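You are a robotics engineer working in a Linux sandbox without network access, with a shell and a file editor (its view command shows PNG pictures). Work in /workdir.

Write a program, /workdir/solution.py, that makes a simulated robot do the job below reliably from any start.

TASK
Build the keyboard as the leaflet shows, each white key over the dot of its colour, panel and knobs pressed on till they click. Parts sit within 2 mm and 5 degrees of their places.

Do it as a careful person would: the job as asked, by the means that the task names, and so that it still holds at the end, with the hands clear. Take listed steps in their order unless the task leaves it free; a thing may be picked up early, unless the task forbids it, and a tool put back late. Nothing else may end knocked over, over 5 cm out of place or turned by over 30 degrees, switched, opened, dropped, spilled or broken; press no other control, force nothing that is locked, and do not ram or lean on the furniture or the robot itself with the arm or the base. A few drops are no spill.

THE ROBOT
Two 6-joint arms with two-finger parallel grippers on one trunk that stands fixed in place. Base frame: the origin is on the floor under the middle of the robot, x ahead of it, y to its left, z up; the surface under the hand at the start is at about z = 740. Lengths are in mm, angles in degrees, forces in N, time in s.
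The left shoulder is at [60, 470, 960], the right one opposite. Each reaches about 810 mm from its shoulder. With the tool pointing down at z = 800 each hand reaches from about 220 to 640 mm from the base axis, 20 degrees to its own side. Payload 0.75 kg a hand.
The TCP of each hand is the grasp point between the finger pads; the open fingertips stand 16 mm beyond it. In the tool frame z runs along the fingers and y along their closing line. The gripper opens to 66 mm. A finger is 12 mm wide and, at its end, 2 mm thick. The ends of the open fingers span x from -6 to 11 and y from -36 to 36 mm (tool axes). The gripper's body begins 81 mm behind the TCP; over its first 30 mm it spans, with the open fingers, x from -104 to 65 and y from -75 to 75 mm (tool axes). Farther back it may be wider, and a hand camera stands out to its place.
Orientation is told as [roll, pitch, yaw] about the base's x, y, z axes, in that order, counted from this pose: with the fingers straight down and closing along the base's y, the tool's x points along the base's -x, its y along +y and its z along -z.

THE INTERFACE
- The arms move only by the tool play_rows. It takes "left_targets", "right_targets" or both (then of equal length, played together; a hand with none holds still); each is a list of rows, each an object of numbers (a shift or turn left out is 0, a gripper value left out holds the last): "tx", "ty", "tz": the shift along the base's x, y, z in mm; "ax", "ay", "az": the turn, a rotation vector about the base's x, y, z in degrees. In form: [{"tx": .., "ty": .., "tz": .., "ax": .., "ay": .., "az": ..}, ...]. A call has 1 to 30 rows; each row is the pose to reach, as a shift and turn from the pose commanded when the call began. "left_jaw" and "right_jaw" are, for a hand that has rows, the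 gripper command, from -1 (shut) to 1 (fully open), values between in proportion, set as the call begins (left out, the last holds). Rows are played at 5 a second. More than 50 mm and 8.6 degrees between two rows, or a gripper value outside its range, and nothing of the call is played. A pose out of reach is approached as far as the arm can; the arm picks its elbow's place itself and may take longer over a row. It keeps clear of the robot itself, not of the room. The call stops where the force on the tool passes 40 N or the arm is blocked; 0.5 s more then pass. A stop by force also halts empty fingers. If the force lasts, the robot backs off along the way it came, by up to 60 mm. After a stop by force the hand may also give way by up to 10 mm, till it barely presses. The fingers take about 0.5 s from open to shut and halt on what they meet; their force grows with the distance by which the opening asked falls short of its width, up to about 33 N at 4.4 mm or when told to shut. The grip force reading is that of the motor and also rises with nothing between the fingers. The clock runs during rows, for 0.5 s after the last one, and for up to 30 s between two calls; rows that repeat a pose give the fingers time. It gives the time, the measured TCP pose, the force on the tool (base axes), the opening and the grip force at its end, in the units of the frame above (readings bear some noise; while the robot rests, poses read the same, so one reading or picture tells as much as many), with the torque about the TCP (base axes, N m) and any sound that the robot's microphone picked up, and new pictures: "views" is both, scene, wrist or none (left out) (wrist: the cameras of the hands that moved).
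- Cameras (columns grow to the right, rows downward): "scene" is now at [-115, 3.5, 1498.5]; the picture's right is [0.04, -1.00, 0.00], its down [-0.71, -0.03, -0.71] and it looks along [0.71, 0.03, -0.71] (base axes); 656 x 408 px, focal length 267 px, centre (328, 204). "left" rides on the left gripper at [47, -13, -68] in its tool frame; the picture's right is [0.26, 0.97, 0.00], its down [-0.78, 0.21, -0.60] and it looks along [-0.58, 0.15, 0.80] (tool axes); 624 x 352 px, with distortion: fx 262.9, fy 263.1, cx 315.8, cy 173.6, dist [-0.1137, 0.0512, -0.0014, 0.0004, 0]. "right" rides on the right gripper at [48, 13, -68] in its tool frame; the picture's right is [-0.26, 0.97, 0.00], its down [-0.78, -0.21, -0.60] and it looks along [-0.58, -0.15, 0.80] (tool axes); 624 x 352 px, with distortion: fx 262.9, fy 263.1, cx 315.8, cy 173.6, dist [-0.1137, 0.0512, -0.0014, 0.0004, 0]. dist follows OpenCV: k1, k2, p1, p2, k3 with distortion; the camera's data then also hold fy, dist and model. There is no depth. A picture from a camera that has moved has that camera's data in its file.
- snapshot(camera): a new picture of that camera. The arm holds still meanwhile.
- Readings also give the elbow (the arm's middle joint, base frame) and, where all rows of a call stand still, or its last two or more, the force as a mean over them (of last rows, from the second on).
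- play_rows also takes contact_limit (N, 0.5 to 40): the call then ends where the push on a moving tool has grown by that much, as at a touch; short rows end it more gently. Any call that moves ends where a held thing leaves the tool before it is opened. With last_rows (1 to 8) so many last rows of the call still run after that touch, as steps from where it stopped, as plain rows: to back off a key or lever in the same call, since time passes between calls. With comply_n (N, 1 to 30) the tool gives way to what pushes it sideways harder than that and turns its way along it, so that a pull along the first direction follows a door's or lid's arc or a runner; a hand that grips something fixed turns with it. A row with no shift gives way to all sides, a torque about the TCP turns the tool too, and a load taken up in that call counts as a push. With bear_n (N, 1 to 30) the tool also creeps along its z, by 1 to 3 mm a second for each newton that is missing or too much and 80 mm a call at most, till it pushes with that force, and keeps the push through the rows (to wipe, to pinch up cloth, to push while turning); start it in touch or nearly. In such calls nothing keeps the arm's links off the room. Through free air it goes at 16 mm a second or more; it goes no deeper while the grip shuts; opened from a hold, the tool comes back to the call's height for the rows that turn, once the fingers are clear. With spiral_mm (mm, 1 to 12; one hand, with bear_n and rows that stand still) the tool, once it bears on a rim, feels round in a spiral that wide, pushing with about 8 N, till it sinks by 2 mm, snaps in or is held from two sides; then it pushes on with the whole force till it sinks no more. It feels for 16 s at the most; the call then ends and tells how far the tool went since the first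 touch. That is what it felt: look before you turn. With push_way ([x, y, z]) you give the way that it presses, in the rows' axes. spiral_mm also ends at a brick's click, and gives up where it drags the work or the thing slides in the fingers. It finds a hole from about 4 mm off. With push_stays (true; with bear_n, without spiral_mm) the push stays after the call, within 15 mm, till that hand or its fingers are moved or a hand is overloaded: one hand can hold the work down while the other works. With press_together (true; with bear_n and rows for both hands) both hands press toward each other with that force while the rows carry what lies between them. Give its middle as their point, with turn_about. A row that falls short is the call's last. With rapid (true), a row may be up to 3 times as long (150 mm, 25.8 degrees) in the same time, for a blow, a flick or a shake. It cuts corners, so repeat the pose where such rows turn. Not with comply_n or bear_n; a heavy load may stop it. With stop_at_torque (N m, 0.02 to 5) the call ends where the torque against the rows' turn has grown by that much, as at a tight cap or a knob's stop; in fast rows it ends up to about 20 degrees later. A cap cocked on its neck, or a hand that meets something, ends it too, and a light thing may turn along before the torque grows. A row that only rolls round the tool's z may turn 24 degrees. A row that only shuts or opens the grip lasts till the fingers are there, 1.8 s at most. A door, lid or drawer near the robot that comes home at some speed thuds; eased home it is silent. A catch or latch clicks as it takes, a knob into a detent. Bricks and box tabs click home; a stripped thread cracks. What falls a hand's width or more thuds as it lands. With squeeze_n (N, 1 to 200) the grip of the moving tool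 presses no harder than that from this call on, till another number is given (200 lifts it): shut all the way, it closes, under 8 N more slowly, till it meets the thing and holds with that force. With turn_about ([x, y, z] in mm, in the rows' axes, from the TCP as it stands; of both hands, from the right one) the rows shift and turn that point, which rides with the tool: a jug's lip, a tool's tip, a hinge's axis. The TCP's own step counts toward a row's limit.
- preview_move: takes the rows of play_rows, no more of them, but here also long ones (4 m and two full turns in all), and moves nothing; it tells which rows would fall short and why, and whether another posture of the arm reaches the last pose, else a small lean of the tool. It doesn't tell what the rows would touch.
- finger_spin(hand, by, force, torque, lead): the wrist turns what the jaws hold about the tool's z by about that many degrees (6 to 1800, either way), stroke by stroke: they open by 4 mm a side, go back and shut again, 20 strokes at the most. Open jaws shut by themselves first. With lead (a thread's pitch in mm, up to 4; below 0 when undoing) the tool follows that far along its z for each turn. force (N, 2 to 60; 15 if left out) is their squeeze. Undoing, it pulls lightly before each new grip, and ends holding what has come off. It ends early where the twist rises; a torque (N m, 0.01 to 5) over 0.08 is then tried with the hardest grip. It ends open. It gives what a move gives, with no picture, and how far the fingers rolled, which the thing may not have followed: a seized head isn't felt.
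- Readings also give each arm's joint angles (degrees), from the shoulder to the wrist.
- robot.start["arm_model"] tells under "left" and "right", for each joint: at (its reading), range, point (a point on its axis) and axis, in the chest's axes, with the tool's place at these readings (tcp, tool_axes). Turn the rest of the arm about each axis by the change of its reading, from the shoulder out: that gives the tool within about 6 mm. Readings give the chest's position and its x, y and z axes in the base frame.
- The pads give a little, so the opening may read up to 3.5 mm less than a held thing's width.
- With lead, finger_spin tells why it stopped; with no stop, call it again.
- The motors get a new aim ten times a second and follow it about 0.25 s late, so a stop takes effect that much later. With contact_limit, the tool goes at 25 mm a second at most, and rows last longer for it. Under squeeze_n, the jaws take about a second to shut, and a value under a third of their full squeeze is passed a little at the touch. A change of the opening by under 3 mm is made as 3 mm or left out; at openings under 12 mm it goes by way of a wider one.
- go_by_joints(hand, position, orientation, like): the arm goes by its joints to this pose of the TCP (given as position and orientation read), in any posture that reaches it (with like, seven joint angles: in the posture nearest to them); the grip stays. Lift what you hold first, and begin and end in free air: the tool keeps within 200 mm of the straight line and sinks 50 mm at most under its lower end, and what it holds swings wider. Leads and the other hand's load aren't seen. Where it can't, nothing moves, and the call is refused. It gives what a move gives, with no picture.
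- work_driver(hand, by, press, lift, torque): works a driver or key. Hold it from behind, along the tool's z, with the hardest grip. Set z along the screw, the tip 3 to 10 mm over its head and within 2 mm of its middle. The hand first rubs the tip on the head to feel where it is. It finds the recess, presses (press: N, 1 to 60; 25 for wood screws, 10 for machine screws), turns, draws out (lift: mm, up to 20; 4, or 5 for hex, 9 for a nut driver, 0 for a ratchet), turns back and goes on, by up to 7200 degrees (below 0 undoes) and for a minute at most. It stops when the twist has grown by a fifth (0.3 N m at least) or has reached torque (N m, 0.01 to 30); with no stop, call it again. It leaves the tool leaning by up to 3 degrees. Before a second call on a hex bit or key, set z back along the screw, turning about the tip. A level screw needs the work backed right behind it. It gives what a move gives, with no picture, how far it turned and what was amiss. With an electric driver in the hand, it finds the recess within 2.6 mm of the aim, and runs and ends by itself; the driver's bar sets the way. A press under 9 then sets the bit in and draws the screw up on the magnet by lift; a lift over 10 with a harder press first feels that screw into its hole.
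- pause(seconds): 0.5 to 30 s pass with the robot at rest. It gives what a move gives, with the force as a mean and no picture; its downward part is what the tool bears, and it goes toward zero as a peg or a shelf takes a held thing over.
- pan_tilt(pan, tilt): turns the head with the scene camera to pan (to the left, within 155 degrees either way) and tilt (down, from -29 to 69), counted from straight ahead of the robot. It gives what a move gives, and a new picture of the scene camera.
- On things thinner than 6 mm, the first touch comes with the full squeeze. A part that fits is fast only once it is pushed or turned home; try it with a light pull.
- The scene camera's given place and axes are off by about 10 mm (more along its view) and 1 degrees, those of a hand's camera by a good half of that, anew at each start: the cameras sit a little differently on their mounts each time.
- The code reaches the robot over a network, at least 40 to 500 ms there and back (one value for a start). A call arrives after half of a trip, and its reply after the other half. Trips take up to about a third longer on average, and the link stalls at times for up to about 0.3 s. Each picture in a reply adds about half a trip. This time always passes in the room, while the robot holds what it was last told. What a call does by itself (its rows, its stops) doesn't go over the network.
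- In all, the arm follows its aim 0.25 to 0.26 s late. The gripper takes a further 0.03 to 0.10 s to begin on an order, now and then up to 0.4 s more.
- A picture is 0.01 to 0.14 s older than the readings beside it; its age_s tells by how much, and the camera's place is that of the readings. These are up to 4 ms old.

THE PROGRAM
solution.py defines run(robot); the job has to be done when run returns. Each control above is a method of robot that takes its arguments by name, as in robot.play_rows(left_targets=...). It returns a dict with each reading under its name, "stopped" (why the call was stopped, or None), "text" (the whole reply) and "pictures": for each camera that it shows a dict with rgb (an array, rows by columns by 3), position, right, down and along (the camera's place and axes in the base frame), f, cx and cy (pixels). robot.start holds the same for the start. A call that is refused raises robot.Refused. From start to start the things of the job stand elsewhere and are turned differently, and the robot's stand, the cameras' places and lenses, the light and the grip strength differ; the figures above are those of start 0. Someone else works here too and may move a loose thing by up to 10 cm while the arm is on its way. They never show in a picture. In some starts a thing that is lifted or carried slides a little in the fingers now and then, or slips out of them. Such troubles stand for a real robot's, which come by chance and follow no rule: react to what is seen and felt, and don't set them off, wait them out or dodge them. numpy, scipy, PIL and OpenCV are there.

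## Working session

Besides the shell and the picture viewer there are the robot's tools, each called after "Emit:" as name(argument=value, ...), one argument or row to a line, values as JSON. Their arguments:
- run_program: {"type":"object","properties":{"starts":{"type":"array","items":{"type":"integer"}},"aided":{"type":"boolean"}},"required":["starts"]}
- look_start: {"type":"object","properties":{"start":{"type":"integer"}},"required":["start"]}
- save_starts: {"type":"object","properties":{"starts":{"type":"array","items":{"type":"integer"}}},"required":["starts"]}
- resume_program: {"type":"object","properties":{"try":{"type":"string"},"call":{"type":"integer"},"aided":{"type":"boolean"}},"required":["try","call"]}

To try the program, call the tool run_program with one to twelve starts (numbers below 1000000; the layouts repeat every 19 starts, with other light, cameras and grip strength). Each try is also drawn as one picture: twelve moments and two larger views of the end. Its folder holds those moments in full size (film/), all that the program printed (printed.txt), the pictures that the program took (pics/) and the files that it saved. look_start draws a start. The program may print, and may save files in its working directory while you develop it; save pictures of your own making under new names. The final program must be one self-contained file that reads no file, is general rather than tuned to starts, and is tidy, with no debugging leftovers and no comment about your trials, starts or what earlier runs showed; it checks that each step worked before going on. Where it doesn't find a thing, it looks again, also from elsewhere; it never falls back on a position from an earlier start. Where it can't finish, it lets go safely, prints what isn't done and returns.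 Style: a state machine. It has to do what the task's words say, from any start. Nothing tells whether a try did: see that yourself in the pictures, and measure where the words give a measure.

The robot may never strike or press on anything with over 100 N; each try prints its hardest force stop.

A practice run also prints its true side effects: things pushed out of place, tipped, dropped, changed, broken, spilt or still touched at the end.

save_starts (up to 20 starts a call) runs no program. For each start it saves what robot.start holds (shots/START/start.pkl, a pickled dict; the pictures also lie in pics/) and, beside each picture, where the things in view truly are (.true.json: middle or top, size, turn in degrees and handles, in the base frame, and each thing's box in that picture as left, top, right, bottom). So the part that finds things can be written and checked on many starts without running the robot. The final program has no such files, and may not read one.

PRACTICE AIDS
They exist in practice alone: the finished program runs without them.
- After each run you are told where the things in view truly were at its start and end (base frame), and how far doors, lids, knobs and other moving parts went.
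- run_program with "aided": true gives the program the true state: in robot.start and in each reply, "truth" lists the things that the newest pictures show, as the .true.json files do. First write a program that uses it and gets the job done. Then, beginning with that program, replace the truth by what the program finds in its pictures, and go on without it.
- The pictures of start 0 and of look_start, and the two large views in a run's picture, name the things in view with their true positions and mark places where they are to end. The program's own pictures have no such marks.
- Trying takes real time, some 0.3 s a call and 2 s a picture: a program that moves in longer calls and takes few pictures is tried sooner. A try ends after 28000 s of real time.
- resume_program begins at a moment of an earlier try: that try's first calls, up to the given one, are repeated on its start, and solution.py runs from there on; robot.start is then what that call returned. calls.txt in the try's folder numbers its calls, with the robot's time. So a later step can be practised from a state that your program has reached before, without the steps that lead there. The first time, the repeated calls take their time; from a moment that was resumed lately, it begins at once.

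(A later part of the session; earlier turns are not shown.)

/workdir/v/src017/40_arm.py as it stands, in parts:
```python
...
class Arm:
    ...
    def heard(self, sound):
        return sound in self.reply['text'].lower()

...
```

```bash
cd /workdir; cp solution.py v/solution_036.py; ls runs/036_start210 runs/036_start210/film; ls runs/036_start210/pics | tail -5; for d in runs/036_*; do echo $d $(grep -c "is in its place" $d/printed.txt) $(grep -c "heard.*snap" $d/calls.txt); done; tail -5 runs/036_start210/calls.txt | cut -c1-300
```

```text
runs/036_start210:
calls.txt
film
film.png
pics
printed.txt
solution.py

runs/036_start210/film:
00_0s.png
01_37s.png
02_97s.png
03_150s.png
04_247s.png
05_341s.png
06_532s.png
07_736s.png
08_911s.png
09_1068s.png
10_1320s.png
11_1495s.png
621_right.png
622_right.json
622_right.png
633_right.json
633_right.png
runs/036_start209 19 0
runs/036_start210 19 0
runs/036_start211 19 0
runs/036_start216 19 0
runs/036_start217 19 0
runs/036_start218 19 0
runs/036_start220 19 0
runs/036_start221 19 0
runs/036_start224 19 0
runs/036_start225 19 0
570 1483.7 s play_rows
571 1485.1 s play_rows
572 1486.6 s play_rows
573 1488.2 s play_rows
574 1495.1 s play_rows
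```

View /workdir/runs/036_start220/film.png

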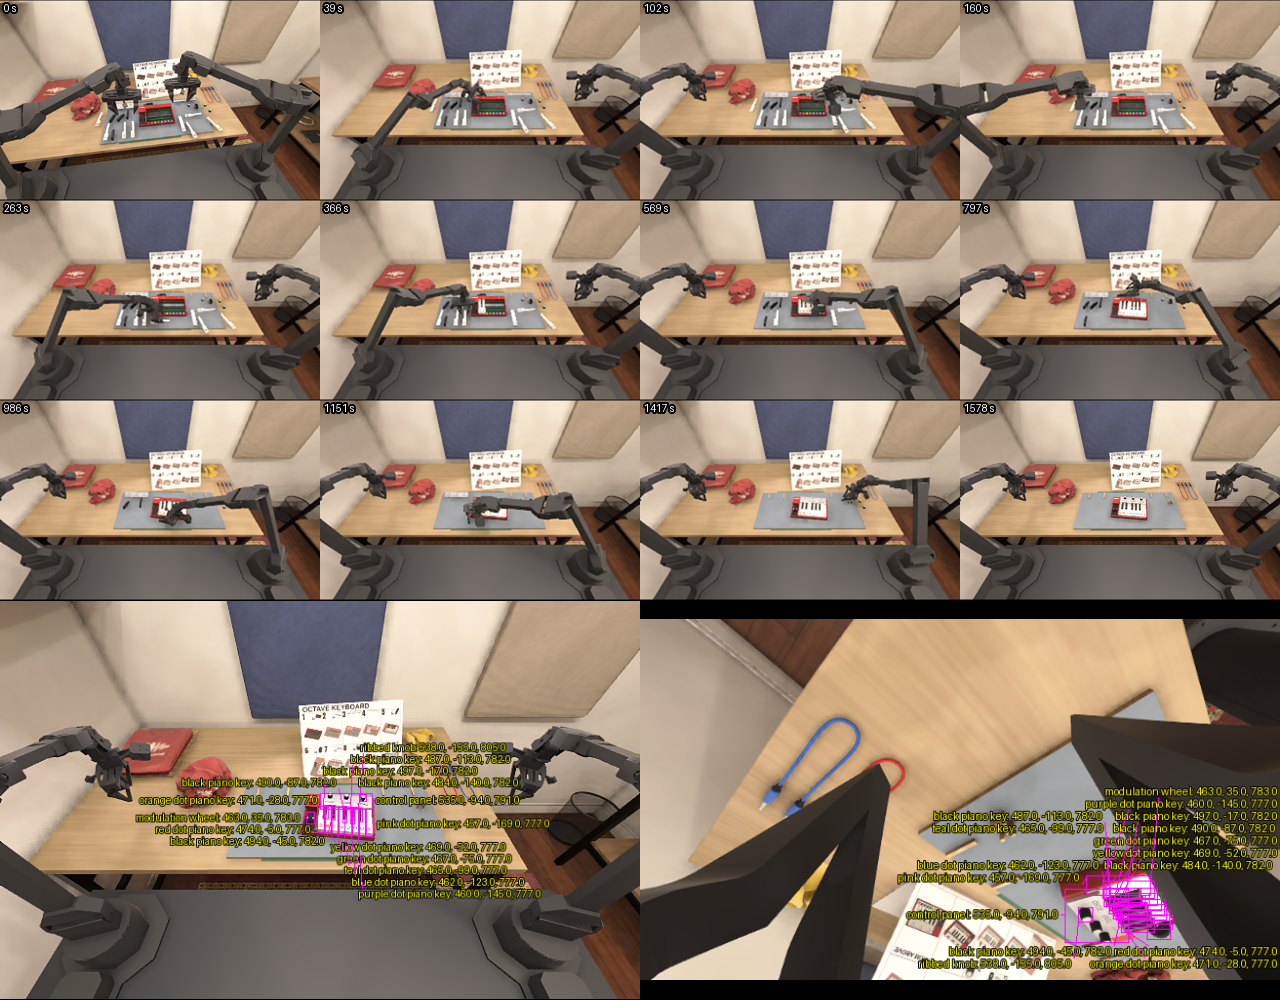

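```bash
cd /workdir; python3 - <<'E'
import glob,cv2,numpy as np,re
tiles=[]
for d in sorted(glob.glob('runs/036_*')):
    ps=sorted(glob.glob(d+'/pics/*.png'),key=lambda p:int(re.findall(r'/(\d+)_',p)[-1]))
    im=cv2.imread(ps[-1]); im=cv2.resize(im,(624,352))
    cv2.putText(im,d[-3:],(5,25),0,0.8,(0,255,0),2)
    tiles.append(im)
tiles+= [np.zeros_like(tiles[0])]*2
cv2.imwrite('v/a.png',np.vstack([np.hstack(tiles[i:i+3]) for i in range(0,12,3)]))
tiles=[]
for d in sorted(glob.glob('runs/036_*')):
    p=sorted(glob.glob(d+'/film/*.png'))[-1]
    im=cv2.imread(p); h,w=im.shape[:2]
    im=im[int(h*.35):int(h*.75),int(w*.25):int(w*.8)]
    im=cv2.resize(im,(624,int(624*im.shape[0]/im.shape[1])),interpolation=cv2.INTER_CUBIC)
    cv2.putText(im,d[-3:],(5,25),0,0.8,(0,255,0),2)
    tiles.append(im)
tiles+= [np.zeros_like(tiles[0])]*2
cv2.imwrite('v/b.png',np.vstack([np.hstack(tiles[i:i+3]) for i in range(0,12,3)]))
E
```

```text
(no output)
```

View /workdir/v/a.png

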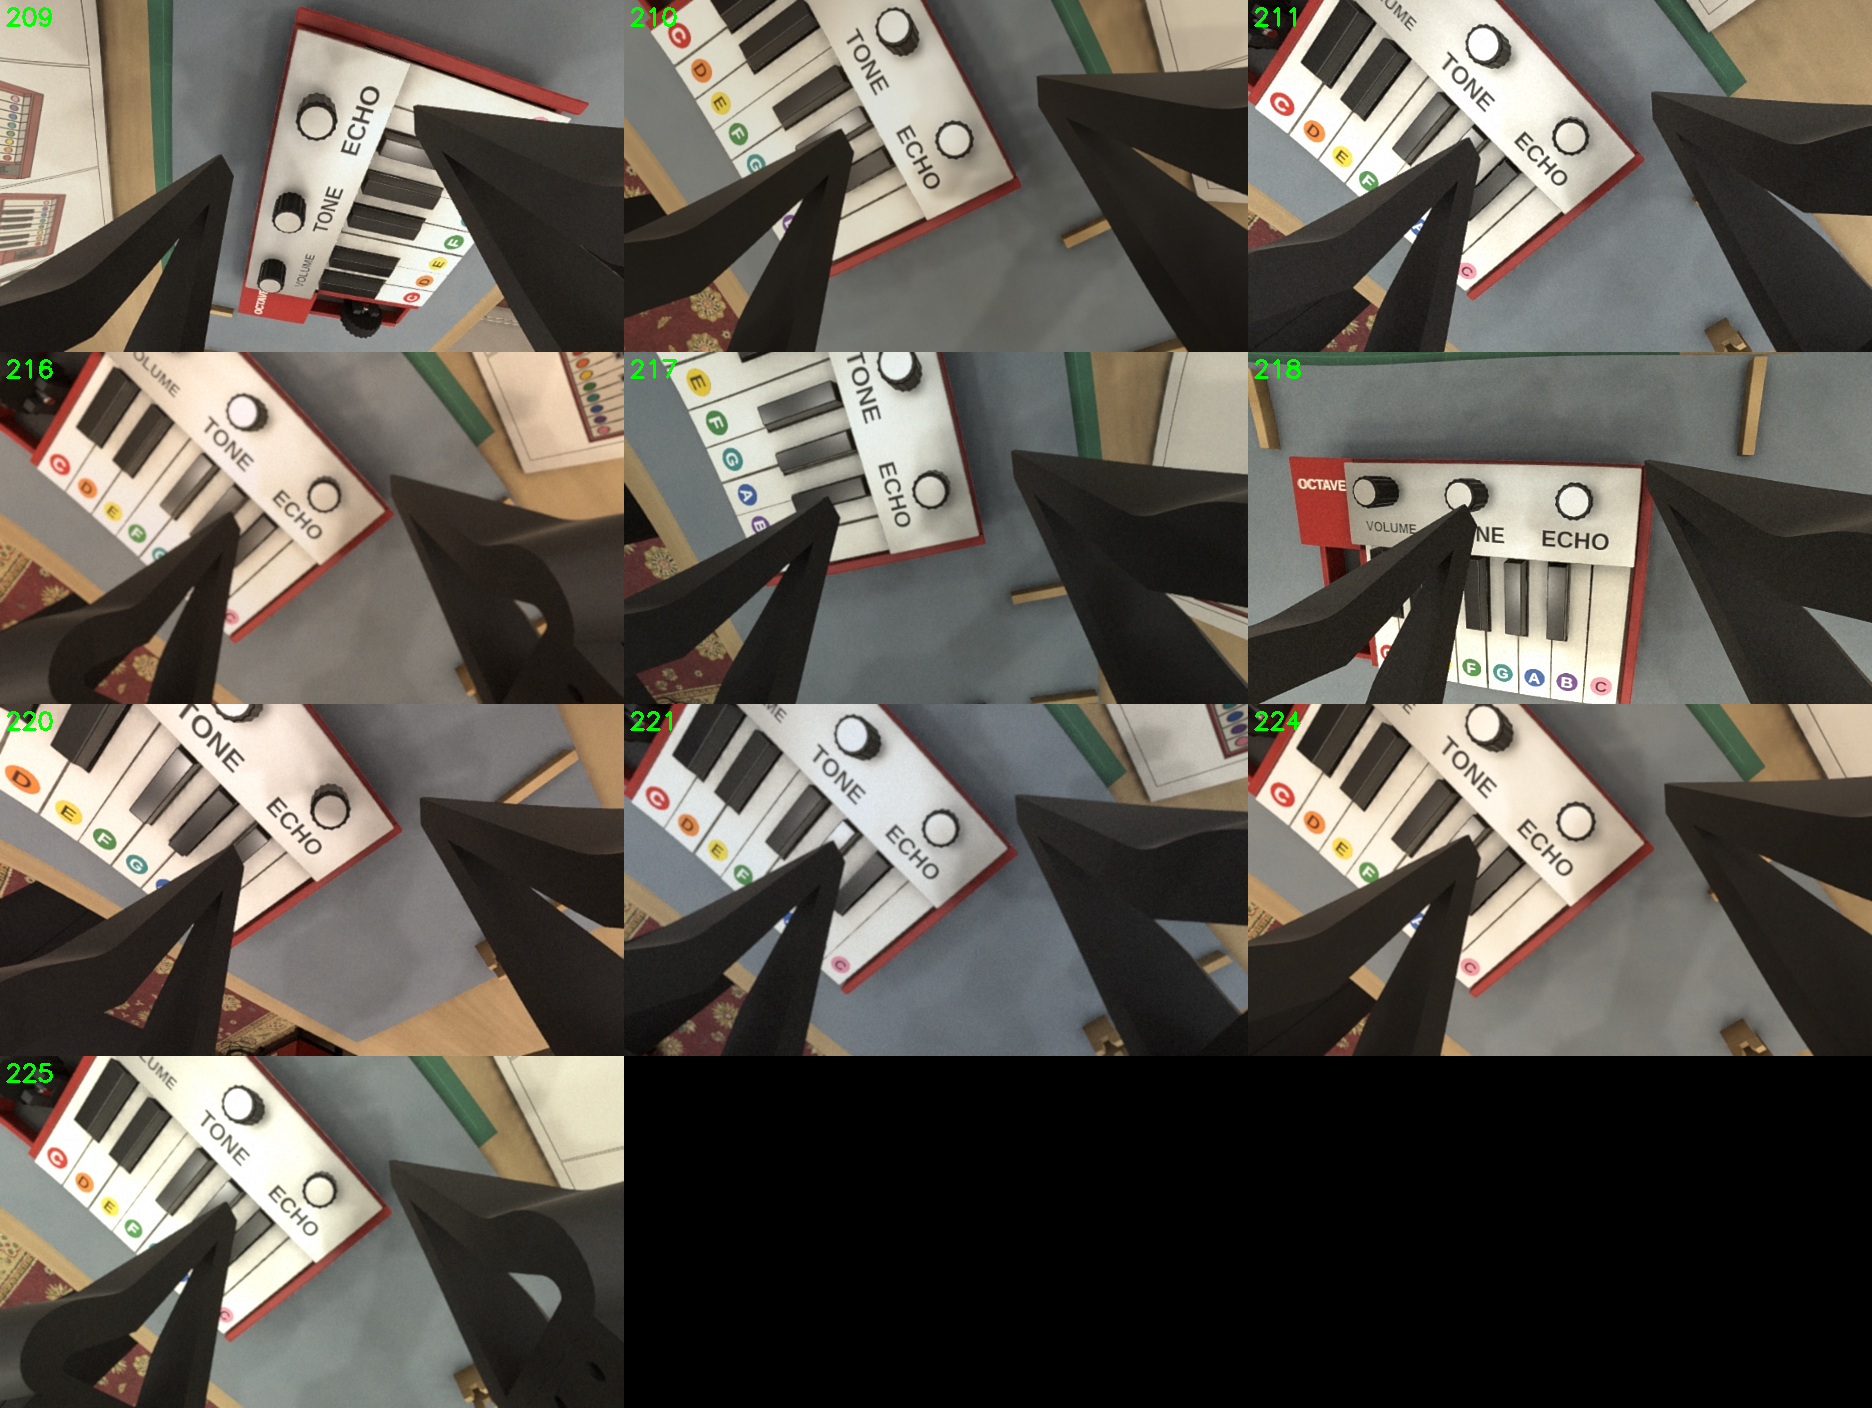

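View /workdir/v/b.png

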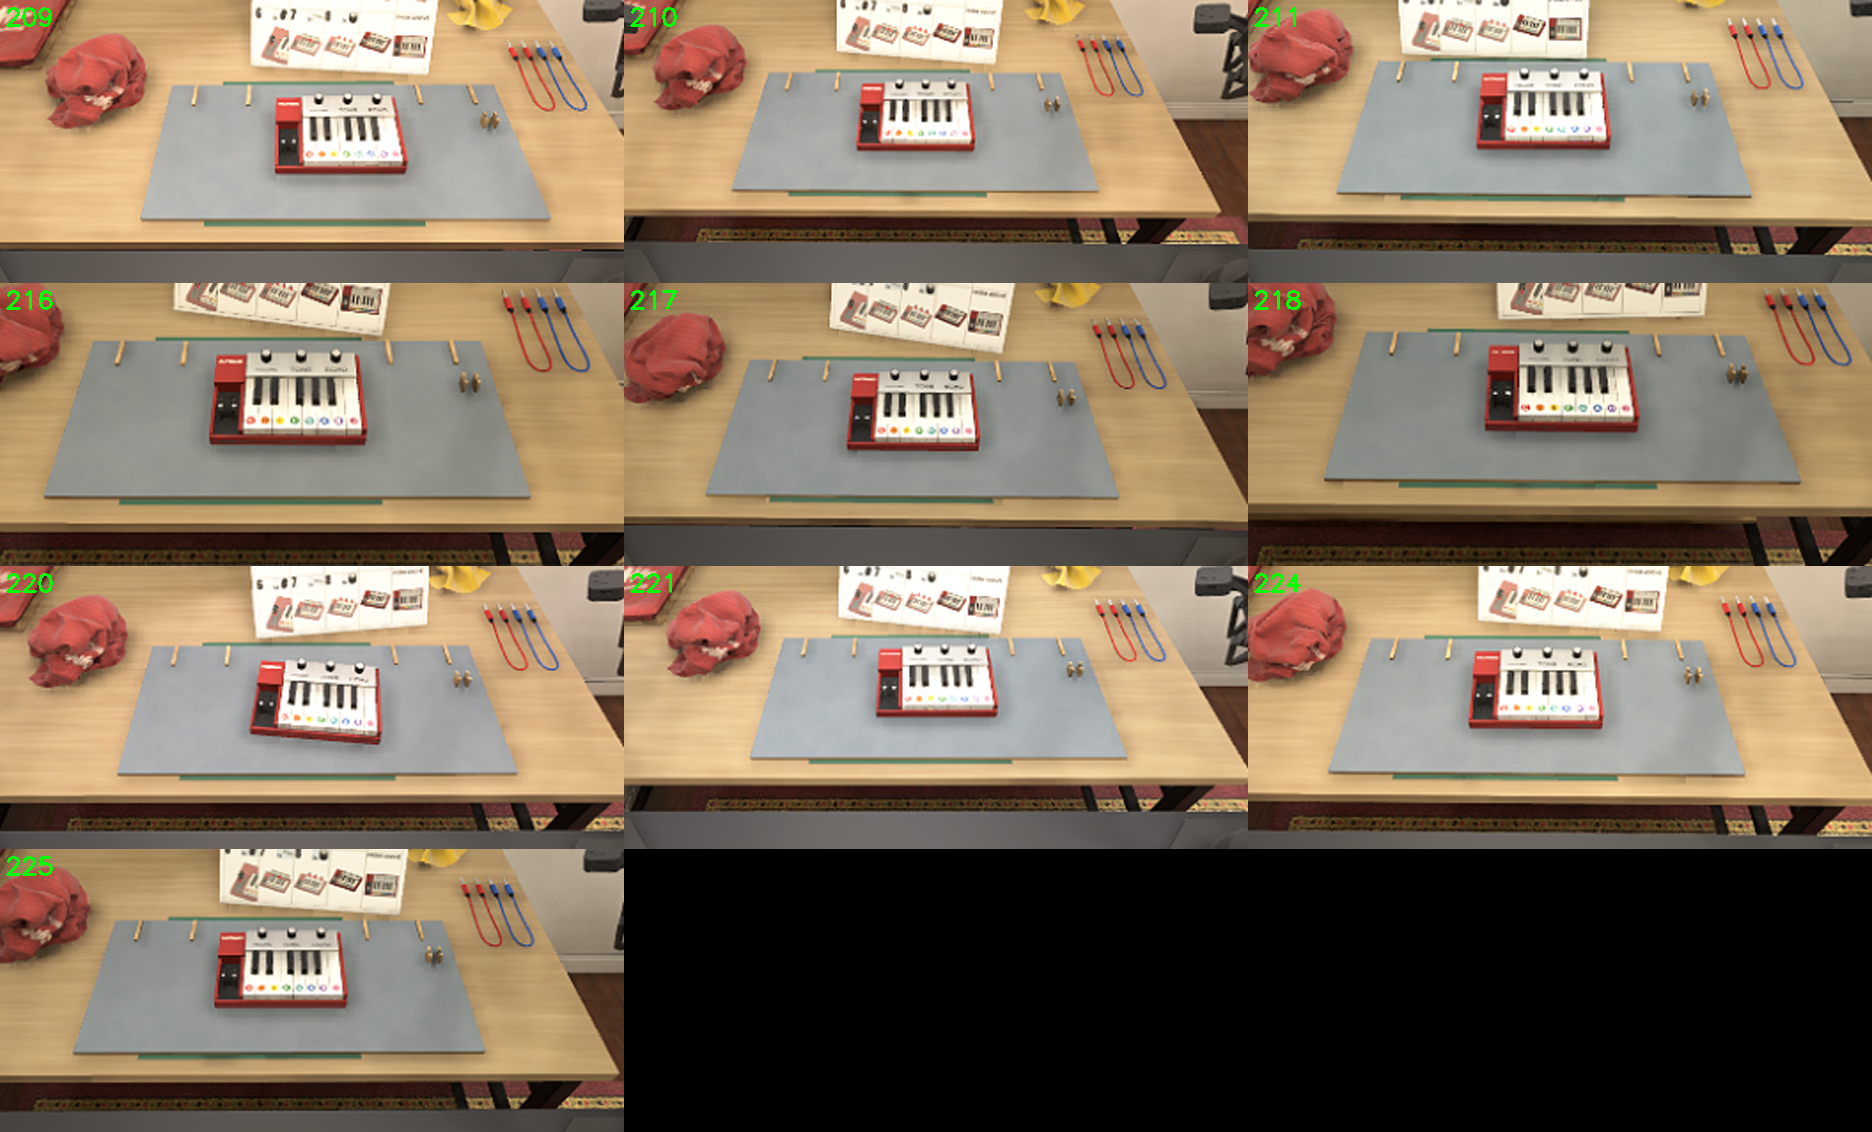

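```bash
cd /workdir; grep -n "^class \|^def run" solution.py; sed -n '/^class Builder/,$p' solution.py | head -420
```

```text
73:class Solid:
129:class Shape:
214:class View:
324:class Fit:
455:class FingerOutline:
470:class Blocked(Exception):
474:class Arm:
750:class Calibration:
795:class Thing:
886:class Search:
1039:class Bench:
1178:class Step:
1318:class Relief:
1359:class Planner:
1572:class Rummage:
1652:class Load:
1680:class Builder:
2266:def run(robot):
class Builder:
    """Each state does one thing, checks it, and returns the state that follows."""

    def __init__(self, robot):
        self.robot, self.steps = robot, list(STEPS)
        self.arms = [Arm(robot, side) for side in ('left', 'right')]
        self.arm, self.random = self.arms[1], np.random.default_rng(0)
        self.bench = self.case = self.slot = self.thing = self.grip = self.plan = self.search = self.views = None
        self.tries = self.rummages = self.pecks = self.presses = self.stops = self.clicks = 0
        self.placed = self.drawn = False

    def run(self):
        state = self.calibrate
        while state is not None:
            try:
                state = state()
            except (Blocked, self.robot.Refused) as trouble:
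                print('stopped:', trouble)
                self.stops += 1
                state = self.back_off if self.stops < MAX_STOPS else self.give_up if self.stops < MAX_STOPS + 4 else None

    @property
    def step(self):
        return self.steps[0]

    @property
    def clicked(self):
        return sum(arm.clicks for arm in self.arms) > self.clicks

    def use(self, arm):
        self.arms[1 - self.arms.index(arm)].park()
        self.arm = arm

    def look(self, target, distance, slant=5.0, along=None, arm=None, near=None, whim=0.0):
        """A view of a point from about that far and that slant, and across a given line."""
        relief, offers = Relief(self.bench), []
        for other in self.arms if arm is None else [arm]:
            tools, rays = other.looking(target, distance, LOOK_AXES)
            costs = relief.cost(other, tools, [OPEN], 35) + np.abs(np.degrees(np.arccos(-rays[:, 2])) - slant) / 12
            costs += np.abs(other.solve(tools) - (other.joints if near is None else near)).max(1) / 100 + 0.5 * (other is not self.arm)
            costs += whim * self.random.random(len(costs))
            if along is not None:
                costs += 2 * np.abs(tools[:, :3, 1] @ along) + 3 * np.abs(rays @ along)
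            offers.append((costs.min(), other, tools[costs.argmin()]))
        cost, arm, tool = min(offers, key=lambda offer: offer[0])
        if np.isinf(cost):
            return self.look(target, distance + 40, slant, along) if distance < 450 else self.arm.view()
        self.use(arm)
        arm.travel(tool, width=OPEN, rest=2, views='wrist')
        return arm.view()

    # -------- getting ready

    def calibrate(self):
        """Finds the case, and from it and the fingers how the cameras and joints really stand."""
        for arm in self.arms:
            arm.park()
        for pan, tilt in ((0, 48), (-20, 42), (20, 42), (0, 35)):
            picture = self.robot.pan_tilt(pan=pan, tilt=tilt)['pictures']['scene']
            case = spot_case(View(picture, frame(picture['position'], np.c_[picture['right'], picture['down'], picture['along']])))
            if case is not None:
                break
        else:
            return self.give_up
        calibration = Calibration(self.arms, case)
        for arm in self.arms:
            self.use(arm)
            if not (self.find_mount(arm, case[0, 3] + 64) and self.sight_case(arm, calibration) >= 4):
                return self.give_up
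        self.bench = Bench(calibration.case)
        return self.survey

    def find_mount(self, arm, x):
        for y in (330, 200, 420):
            spot = np.array([x, -y * arm.sign, MAT_Z])
            axes = hand_axes(heading(spot - arm.shoulder) - 90 * arm.sign, 10)
            arm.travel(arm.looking(spot, 230, axes)[0], width=OPEN, views='wrist')
            views = [arm.view()]
            for width in (42, 22):
                arm.grip(width, 3, views='wrist')
                views.append(arm.view())
            if fit_mount(arm, views):
                return True
        return False

    def sight_case(self, arm, calibration):
        """Looks at the case from several postures. Tells in how many it was found."""
        count = 0
        for k, (yaw, lean, distance) in enumerate(CASE_SIGHTS * 2):
            if k >= len(CASE_SIGHTS) <= count + 1:
                break
            middle = apply(calibration.case, (64, 23, 15))
            way = heading(middle - arm.shoulder)
            tools = np.array([arm.looking(middle, distance + 40 * (k >= len(CASE_SIGHTS)), turn('z', way) @ turn('y', -back)
                                          @ hand_axes(yaw * arm.sign, lean))[0] for back in range(0, 50, 4)])
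            tools = tools[arm.strain(tools, 20) < 1]
            if len(tools):
                arm.travel(tools[0], width=OPEN, rest=2, views='wrist')
                view = arm.view()
                fit = fit_case_from_afar(view, calibration.case)
                if fit.share > 0.45:
                    calibration.add(arm, view, fit)
                    calibration.solve()
                    count += 1
        return count

    def survey(self):
        for x, y in SURVEY:
            self.bench.observe(self.look(apply(self.bench.mat, (x, y, 0)), 320))
        visited = [self.arm.tool[:3, 3]]
        while len(visited) < 14:
            places = [place for place in self.bench.doubts() if all(norm(place - old) > 45 for old in visited)]
            if not places:
                break
            visited.append(min(places, key=lambda place: norm(place - visited[-1])))
            self.bench.observe(self.look(visited[-1], 185, 15))
        return self.next_step

    # -------- finding and taking a part

    def next_step(self):
        self.thing, self.search, self.placed, self.bench.failed = None, None, False, []
        self.tries = self.rummages = self.stops = 0
        return self.choose if self.steps else self.finish

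    def candidates(self):
        things = [thing for thing in self.bench.things if thing.shape is self.step.shape and thing.sure]
        return things or [thing for thing in self.bench.things if not thing.sure and self.step.shape in WHITE_KEYS]

    def choose(self):
        """Picks the part and the arm. Of like parts, one that has fallen or lies awkwardly goes first."""
        self.tries += 1
        if self.tries > MAX_TRIES:
            return self.give_up
        offers = [(*Planner(self.arms, self.bench, self.step, thing).first_grip(), thing) for thing in self.candidates()]
        if not self.drawn and any((grip is None or grip['cost'] > SKEWED + 7) and self.bench.behind_case(thing.middle)
                                  for _, _, grip, thing in offers):
            return self.draw_case
        offers = [offer for offer in offers if np.isfinite(offer[0])]
        if not offers:
            return self.find
        _, arm, self.grip, self.thing = min(offers, key=lambda offer: (
            offer[0] - 100 * (offer[0] > SKEWED) - 200 * offer[3].fallen - 5 * offer[3].rank + 0.4 * (offer[1] is not self.arm)))
        self.use(arm)
        return self.inspect

    def reach_for(self, point, tip, width):
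        """Turns to the arm that can best put a point of its fingertips on a point of the case. Gives the tool's pose."""
        tools, relief = shift(*point) @ TOUCH_AXES @ shift(*np.negative(tip)), Relief(self.bench)
        costs = [relief.cost(arm, shift(z=1) @ tools, [width]) + 4 * (1 + tools[:, 2, 2]) + (arm is not self.arm)
                 + np.abs(arm.solve(tools) - arm.joints).max(1) / 150 + arm.solve(tools)[:, 1].clip(58) / 4 for arm in self.arms]
        which, k = np.unravel_index(np.argmin(costs), np.shape(costs))
        if np.isinf(costs[which][k]):
            raise Blocked('out of reach')
        self.use(self.arms[which])
        return tools[k]

    def draw_case(self):
        """Pulls the case a little toward the robot by a bare shaft, to make room for a hand behind it."""
        bench, self.drawn = self.bench, True
        front = np.array([(CASE.low[0] - gap, y, MAT_LEVEL) for gap in range(4, 50, 2) for y in np.linspace(CASE.low[1], CASE.high[1], 60)])
        gaps = CASE.low[0] - front[Relief(bench).room(apply(bench.case, front)) < -1, 0]
        pull = min(gaps.min(initial=99) - 6, MAX_PULL, bench.case[0, 3] - NEAREST_CASE)
        if pull < 10:
            return self.choose
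        y = SHAFTS[1 + (bench.missing.count(KNOB) < 2)]
        above = shift(z=14) @ self.reach_for(apply(bench.case, (128, y, 38.5)), TIP, 26)
        arm = self.arm
        arm.poise(above, lead=arm.route(shift(z=15) @ above), width=26)
        arm.sink(above, 14)
        arm.grip(0, 5)
        start = arm.tool
        try:
            for length in (10, pull) if 1.5 < arm.width < 10 else ():
                arm.line(shift(*-length * bench.case[:3, 0]) @ start, 3.0, learn=0, rest=2)
                if norm(arm.tool[:2, 3] - start[:2, 3]) < 2:
                    break
        finally:
            bench.move_case(shift(*(apply(arm.tool, TIP) - apply(start, TIP))) @ bench.case)
            arm.grip(26, 3)
        arm.line(shift(z=32) @ arm.tool, 8.0, learn=0)
        return self.locate_case

    def locate_case(self):
        """Looks where the case has got to."""
        for attempt in range(3):
            view = self.look(apply(self.bench.case, (64, 23, 15)), 230, 15, whim=attempt)
            fit = fit_case_from_afar(view, self.bench.case)
            self.case = fit.pose if fit.share > 0.3 else self.bench.case
            if self.find_case(view, []):
                self.bench.move_case(self.case)
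                break
        return self.choose

    def places_to_search(self):
        """Places and distances to look from; None stands for the inside of the case."""
        for _ in range(2):
            if self.thing is not None:
                yield self.thing.middle, 300
                if self.bench.by_case(self.thing.middle):
                    yield None, None
                yield self.thing.middle, 300
            yield from [(thing.middle, 200) for thing in self.candidates()]
            yield from [(place, 190) for place in self.bench.odd_places()[:6]]
            yield from [(apply(self.bench.mat, (*self.random.normal(point, 25), 0)), 280) for point in SURVEY]
            yield None, None
            yield from [(place, 160) for place in self.bench.odd_places()[:6]]

    def find(self):
        """Looks again: where the part was, at patches that nothing explains, then everywhere."""
        self.search = self.search or self.places_to_search()
        for place, distance in self.search:
            if place is None:
                return self.rummage
            self.bench.observe(self.look(place, distance, 15, whim=2))
            if self.candidates():
                return self.choose
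        return self.give_up

    def rummage(self):
        """Looks into the case from four sides for a part that has fallen there. In the end a faint trace will do."""
        bench, views = self.bench, []
        shape, sure = (self.step.shape, True) if self.thing is None else (self.thing.shape, self.thing.sure)
        bench.things = [thing for thing in bench.things if not thing.fallen]
        self.tries, self.rummages, self.placed, self.case = self.tries + 1, self.rummages + 1, False, bench.case
        for x, y in ((15, -45), (110, -45), (110, 90), (15, 90)):
            view = self.look(apply(bench.case, (x, y, 15)), 220, 20, whim=1.5)
            if self.anchor(view, []):
                views.append(view)
        if len(views) > 1:
            slots = self.step.slots[:2 * (shape is self.step.shape)]
            fit = Rummage(bench, shape, views).find(bench.case @ slots)
            found = fit.share > 0.4 and fit.ends > 0.25 or self.rummages % 3 == 0 and fit.share > 0.2
            for slot in slots:
                if found and self.rummages < 5 and seating(shape, inv(bench.case @ slot) @ fit.pose)[0] < 2 and fit.pose[2, 2] > 0.95:
                    self.slot, self.placed = slot, True
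                    return self.check
            bench.things += [Thing(shape, fit.pose, fit.share, sure, fallen=True)] * int(found)
        return self.choose

    def inspect(self):
        """Looks at the part from the side, then from just above the grip, and measures it in both views."""
        arm, thing = self.arm, self.thing
        along, slant = (thing.pose @ self.grip['site'])[:3, 0], 24
        if thing.shape is KNOB:
            along, slant = (None, 24) if abs(thing.pose[2, 2]) > 0.8 else (thing.pose[:3, 0], 36)
        side = self.look(thing.middle, max(170, 1.25 * norm(thing.shape.high - thing.shape.low)), slant, along, arm,
                         arm.solve(thing.pose @ self.grip['pose']), whim=0.3 * (self.tries - 1))
        self.bench.observe(side)
        thing = min(self.candidates(), key=lambda other: norm(other.middle - self.thing.middle), default=None)
        if thing is None or norm(thing.middle - self.thing.middle) > 15 or not self.replan(thing):
            return self.choose
        relief = Relief(self.bench)
        tools = np.array([shift(z=rise) for rise in (28, 40, 55, 70)]) @ thing.pose @ self.grip['pose']
        hover = tools[np.argmin(relief.cost(arm, tools, [OPEN]).clip(0, 9) + np.arange(4) * 0.7)]
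        arm.travel(hover, rest=2, views='wrist')
        above = arm.view()
        if not self.bench.measure(thing, side, above):
            if not thing.fallen:
                self.bench.observe(above)
                return self.choose
            if self.rummages < 2:
                return self.rummage
        planned = thing.pose @ self.grip['pose']
        if not self.replan(thing):
            return self.choose
        if norm(untwist(inv(planned) @ thing.pose @ self.grip['pose'])[3:]) > 12:
            arm.travel(shift(z=30) @ thing.pose @ self.grip['pose'], width=self.grip['opening'])
        return self.pick

    def replan(self, thing):
        """Plans the grip anew for a thing that was seen better. Tells whether it is still this arm's job."""
        cost, arm, self.grip = Planner(self.arms, self.bench, self.step, thing).first_grip(self.arm, self.thing.pose @ self.grip['pose'])
        self.thing = thing
        return arm is self.arm and np.isfinite(cost)

    def close_on(self, arm, thing, grip):
        """Sinks onto a thing and shuts the fingers. Tells whether they hold it."""
        up = (thing.pose @ grip['site'])[:3, 2]
        start = shift(*11 * up) @ thing.pose @ grip['pose']
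        arm.poise(start, -up, width=grip['opening'])
        arm.sink(start, 11, -up)
        load = Load(thing, grip, arm.tool)
        arm.grip(0, 5)
        if grip['width'] - 5 < arm.width < grip['width'] + (8 if load.skewed else 3):
            arm.load = load
        else:
            arm.grip(grip['opening'], 3)
        return arm.load is not None

    def pick(self):
        arm, thing = self.arm, self.thing
        if self.close_on(arm, thing, self.grip):
            self.bench.take(thing)
        else:
            self.bench.failed.append((arm, self.grip['pose']))
        arm.line(shift(z=32) @ arm.tool, 8.0, learn=0, rest=2, views='wrist' if arm.load else 'none')
        if arm.load is None:
            return self.rummage if thing.fallen else self.choose
        arm.load.measure(arm.view(), arm.tool)
        return self.carry

    # -------- with a part in the fingers

    def planner(self):
        load = self.arm.load
        return Planner(self.arms, self.bench, self.step, Thing(load.shape, self.arm.tool @ load.held, 1, load.sure))

    def carry(self):
        """Decides where the part goes from this grip: to its place, to a better spot, or to the other hand."""
        arm, load = self.arm, self.arm.load
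        if not arm.holding:
            return self.lost
        planner, grip = self.planner(), inv(load.held)
        if load.fits and load.sure and load.shape is self.step.shape:
            cost, slot, _ = planner.placing(arm, self.step.slots)
            if np.isfinite(cost):
                self.slot = self.step.slots[int(slot)]
                return self.approach
            self.bench.failed.append((arm, grip))
        self.plan = planner.staging(arm, grip, load.width, *planner.good_spots())[1]
        if self.plan is not None:
            return self.stage
        upright = load.site[2, 2] > 0.7
        if load.shape is not KNOB and not (upright and load.skewed):
            cost, *self.plan = planner.hand_over(arm, grip, load.width)
            if np.isfinite(cost):
                return self.hand_over
        self.plan = self.any_spot()
        return self.stage

    def any_spot(self):
        """Some place to lay the part down: a free spot on the mat, or else where it came from."""
        arm, load, planner = self.arm, self.arm.load, self.planner()
        for tip in RIGHTING * int(load.shape is KNOB and load.site[2, 2] < 0.7) + (0,):
            spot = planner.staging(arm, inv(load.held), load.width, *planner.spots_as_held(load.site, tip))[1]
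            if spot is not None:
                return spot
        return load.origin

    def stage(self):
        """Lays the part on the mat, to be taken again. The spot counts as a bad one till that has worked."""
        arm, load = self.arm, self.arm.load
        above = shift(z=26) @ self.plan @ inv(load.held)
        self.bench.bad_spots.append(self.plan[:3, 3])
        arm.poise(above, lead=arm.route(shift(z=10) @ above))
        lag = arm.sink(above, 26) if arm.holding else 0
        if not arm.holding:
            return self.lost
        if lag > 9 and self.tries < MAX_TRIES:
            self.tries += 2
            arm.line(above, learn=0)
            return self.carry
        self.bench.bad_spots.pop()
        self.let_go(arm, 12)
        self.thing = Thing(load.shape, self.bench.settled(load.shape, self.plan, 25)[0], 0.75, load.sure, 200)
        self.bench.things.append(self.thing)
        arm.line(shift(z=30) @ arm.tool, learn=0)
        return self.choose

    def let_go(self, arm, gap):
        arm.grip(min(arm.load.width + gap, OPEN), 3)
        arm.load = None

    def hand_over(self):
        giver, taker = self.arm, self.arms[1 - self.arms.index(self.arm)]
        load, (pose, grip) = giver.load, self.plan
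        giver.travel(pose @ inv(load.held), rest=2, views='wrist')
        if not giver.holding:
            return self.lost
        load.measure(giver.view(), giver.tool)
        pose = giver.tool @ load.held
        ready = shift(*35 * (pose @ grip['site'])[:3, 2]) @ pose @ grip['pose']
        afar = ready @ shift(z=-70) if np.isfinite(taker.strain(ready @ shift(z=-70), 0)) else ready
        taker.follow(taker.route(afar) + taker.straight(afar, ready, 15.0), rest=2, width=OPEN * 0.7, views='wrist')
        view = taker.view()
        giver.mask_fingers(view)
        fit = best_fit([(view, load.shape, ())], pose, (3, 3, 3, 2, 2, 2), (2, 2, 2, 1, 1, 1), 10)
        if not self.close_on(taker, Thing(load.shape, fit.pose if fit.share > 0.4 else pose, 1, load.sure, square=False), grip):
            taker.line(ready)
            taker.line(afar)
            taker.park()
            self.bench.failed.append((taker, grip['pose']))
            self.tries += 2
            return self.carry if self.tries < MAX_TRIES else self.give_up
        self.let_go(giver, 12)
        giver.line(giver.tool @ shift(z=-70))
        self.use(taker)
        taker.load.origin = load.origin
        taker.grip(0, 1, views='wrist')
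        taker.load.fits = False
        taker.load.measure(taker.view(), taker.tool)
        return self.carry

    def lost(self):
        """The part has left the fingers: it is looked for under the hand, then in the case if that is near."""
        load, known = self.arm.load, len(self.bench.things)
        self.thing = Thing(load.shape, shift(*self.arm.tool[:2, 3], MAT_Z), 0, load.sure)
        self.arm.load, self.search = None, None
        self.bench.observe(self.look(self.thing.middle, 300, 15))
        return self.rummage if len(self.bench.things) <= known and self.bench.by_case(self.thing.middle) else self.choose

    # -------- fitting a part

    def goal(self, height, aside=(0, 0)):
        """The tool's pose with the part over its slot, moved level by `aside` along and across the fingers."""
        tool = self.case @ self.slot @ shift(z=height) @ inv(self.arm.load.held)
        across = tool[:3, 1]
        return shift(*aside[0] * np.cross(across, DOWNWARD) + aside[1] * across) @ tool

    def find_case(self, view, others):
        """Measures the case in a close view, and notes it if it has been moved. Tells whether it was found."""
        case = self.bench.fit_case(view, self.case, others)
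        if case is not None:
            self.case = case
            if norm(apply(case, CASE_BASE.corners)[:, :2] - apply(self.bench.case, CASE_BASE.corners)[:, :2]).max() > 4:
                self.bench.move_case(case)
        return case is not None

    def anchor(self, view, others):
```

```bash
cd /workdir; sed -n '/^class Builder/,$p' solution.py | tail -n +421
```

```text
        """Corrects a view's pose by the case that it shows. Tells whether the case was found."""
        found = self.find_case(view, others)
        if found:
            view.pose = self.bench.case @ inv(self.case) @ view.pose
        return found

    def sight(self):
        """Measures the held part and the case in one picture. Tells whether the case was found.

        Over its black well the wheel shows too faintly to tell of a slide.
        """
        arm, view = self.arm, self.arm.view()
        arm.load.measure(view, arm.tool, arm.load.shape is not WHEEL)
        return self.find_case(view, [(arm.load.shape, arm.tool @ arm.load.held)])

    def approach(self):
        arm, self.case = self.arm, self.bench.case
        self.pecks, self.presses, self.clicks = 0, 0, sum(arm.clicks for arm in self.arms)
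        arm.travel(self.goal(self.step.entry + 10), rest=2, views='wrist')
        if not arm.holding:
            return self.lost
        return self.peck if self.sight() else self.relocate

    def relocate(self):
        """The case isn't where it was: it is looked for from higher up."""
        arm = self.arm
        self.tries += 2
        arm.line(shift(z=60) @ arm.tool, rest=2, views='wrist')
        view = arm.view()
        view.free[view.paint(np.zeros_like(view.free), arm.load.shape, arm.tool @ arm.load.held) > 0] = 0
        fit = fit_case_from_afar(view, self.bench.case)
        if fit.share > 0.35 and norm(untwist(inv(self.bench.case) @ fit.pose)) > 4:
            self.bench.move_case(fit.pose)
        else:
            self.bench.failed.append((arm, inv(arm.load.held)))
            arm.load.fits = False
        return self.carry

    def peck(self):
        """Lowers the part a little way onto its pins; the depth that it reaches tells whether they went in."""
        arm, step, load = self.arm, self.step, self.arm.load
        cost, _, release = self.planner().placing(arm, [self.slot])
        if np.isinf(cost) or self.pecks == len(PECKS):
            self.bench.failed.append((arm, inv(load.held)))
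            load.fits = False
            return self.carry
        goal, probe = self.goal(step.entry, PECKS[self.pecks]), max(release, step.meet - 4.5)
        arm.poise(goal)
        lag = arm.sink(goal, step.entry - probe, views='wrist')
        self.pecks += 1
        for depth in (probe, release):
            if not arm.holding:
                return self.lost
            self.sight()
            aside, rise = seating(step.shape, inv(self.case @ self.slot) @ arm.tool @ load.held)
            if not self.clicked and (lag > 2.5 or rise > max((depth + step.meet) / 2 + 0.3, step.meet - 3.6) or aside > step.leeway):
                break
            rest = 0 if self.clicked or depth == release else max(min(rise, probe + lag) - release, 0)
            if rest > 0.5:
                arm.deepen(rest, views='wrist' if rest > 3 else 'none')
            if rest <= 3:
                return self.release
        arm.line(shift(z=step.entry - min(rise, probe + lag) + 10) @ arm.tool, 6.0, learn=0)
        return self.peck

    def release(self):
        arm = self.arm
        self.let_go(arm, 7)
        self.placed = True
        arm.line(shift(z=32) @ arm.tool, 8.0, learn=0)
        return self.press if self.step.forces and not self.clicked else self.check

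    def bear(self, arm, forces):
        """Presses harder and harder till something clicks, steering against any drift, then eases off."""
        start = arm.tool
        try:
            for force in forces:
                drift = apply(arm.tool, TIP) - apply(start, TIP)
                if self.clicked or norm(drift[:2]) > 5:
                    break
                arm.press(shift(*-drift[:2]) @ start, force)
        except Blocked:
            pass
        arm.press(arm.tool, 0)

    def press(self):
        """Presses the part home with the shut fingertips."""
        step, slot = self.step, self.case @ self.slot
        points = PRESS_POINTS.get(step.shape, [step.shape.middle[:2]])
        point = apply(slot, (*points[self.presses % len(points)], step.shape.high[2]))
        self.presses += 1
        above = shift(z=step.meet) @ self.reach_for(point, (-0.6, 0, TIP[2]), 0)
        arm = self.arm
        arm.poise(above, lead=arm.route(shift(z=20) @ above), width=0)
        arm.sink(above, step.meet)
        self.bear(arm, step.forces or (4,))
        arm.line(shift(z=30) @ arm.tool, 8.0, learn=0)
        return self.press if step.forces and not self.clicked and self.presses % 3 else self.check

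    def check(self):
        """Looks whether the part sits in its place: from where the hand is, and in doubt from other sides."""
        step, self.views = self.step, []
        self.arm.grip(OPEN, 3, views='wrist')
        for attempt in range(3):
            view = self.arm.view() if not attempt else self.look(
                apply(self.case @ self.slot, step.shape.middle), 150, 35, self.case[:3, :3] @ longest(step.shape), whim=1.5)
            if self.anchor(view, [(step.shape, self.case @ self.slot)]):
                self.views.append(view)
                seated = self.bench.seated(self.views, step.shape, self.slot)
                if (self.clicked or seated and attempt) if step.forces else seated:
                    return self.done
        return self.done if step.forces and self.clicked else self.mend if self.views else self.rummage

    def done(self):
        self.bench.install(self.step.shape, self.slot)
        print(self.steps.pop(0).name, 'is in its place')
        return self.next_step

    def mend(self):
        """A part that stands high on its pins is pressed down; one that lies astray is taken up again."""
        step, slot = self.step, self.bench.case @ self.slot
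        sights = [(view, step.shape, self.bench.surroundings(self.bench.case)) for view in self.views]
        spread = freedom(step.shape, self.slot, 5, 8, 8, 5)
        fit = best_fit(sights, shift(z=step.meet / 2) @ slot, spread, spread * 0.6, 30, (8, 5, 4, 3))
        aside, rise = seating(step.shape, inv(slot) @ fit.pose)
        self.search, self.thing = None, Thing(step.shape, fit.pose, fit.share, fallen=True)
        if fit.share < 0.35 or aside > 2.5:
            return self.rummage
        if self.presses < (6 if step.forces else 1):
            return self.press
        if rise < (6 if step.forces else 2):
            return self.done
        self.placed = False
        self.bench.things.append(self.thing)
        return self.choose

    # -------- ending

    def back_off(self):
        """After a stop: up and away from whatever was met."""
        arm = self.arm
        if self.bench is None:
            return self.calibrate
        if self.grip is not None:
            self.bench.failed.append((arm, self.grip['pose']))
        if arm.load is not None and not arm.holding:
            return self.lost
        arm.line(arm.lifted(arm.tool), learn=0)
        if self.placed:
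            return self.check
        if arm.load is not None:
            return self.carry
        return self.choose if self.steps else self.finish

    def give_up(self):
        print('not done:', ', '.join(step.name for step in self.steps))
        if self.arm.holding:
            self.plan = self.any_spot()
            self.stage()
        return self.finish

    def finish(self):
        for arm in sorted(self.arms, key=lambda arm: arm is not self.arm):
            arm.park()


def run(robot):
    Builder(robot).run()
```

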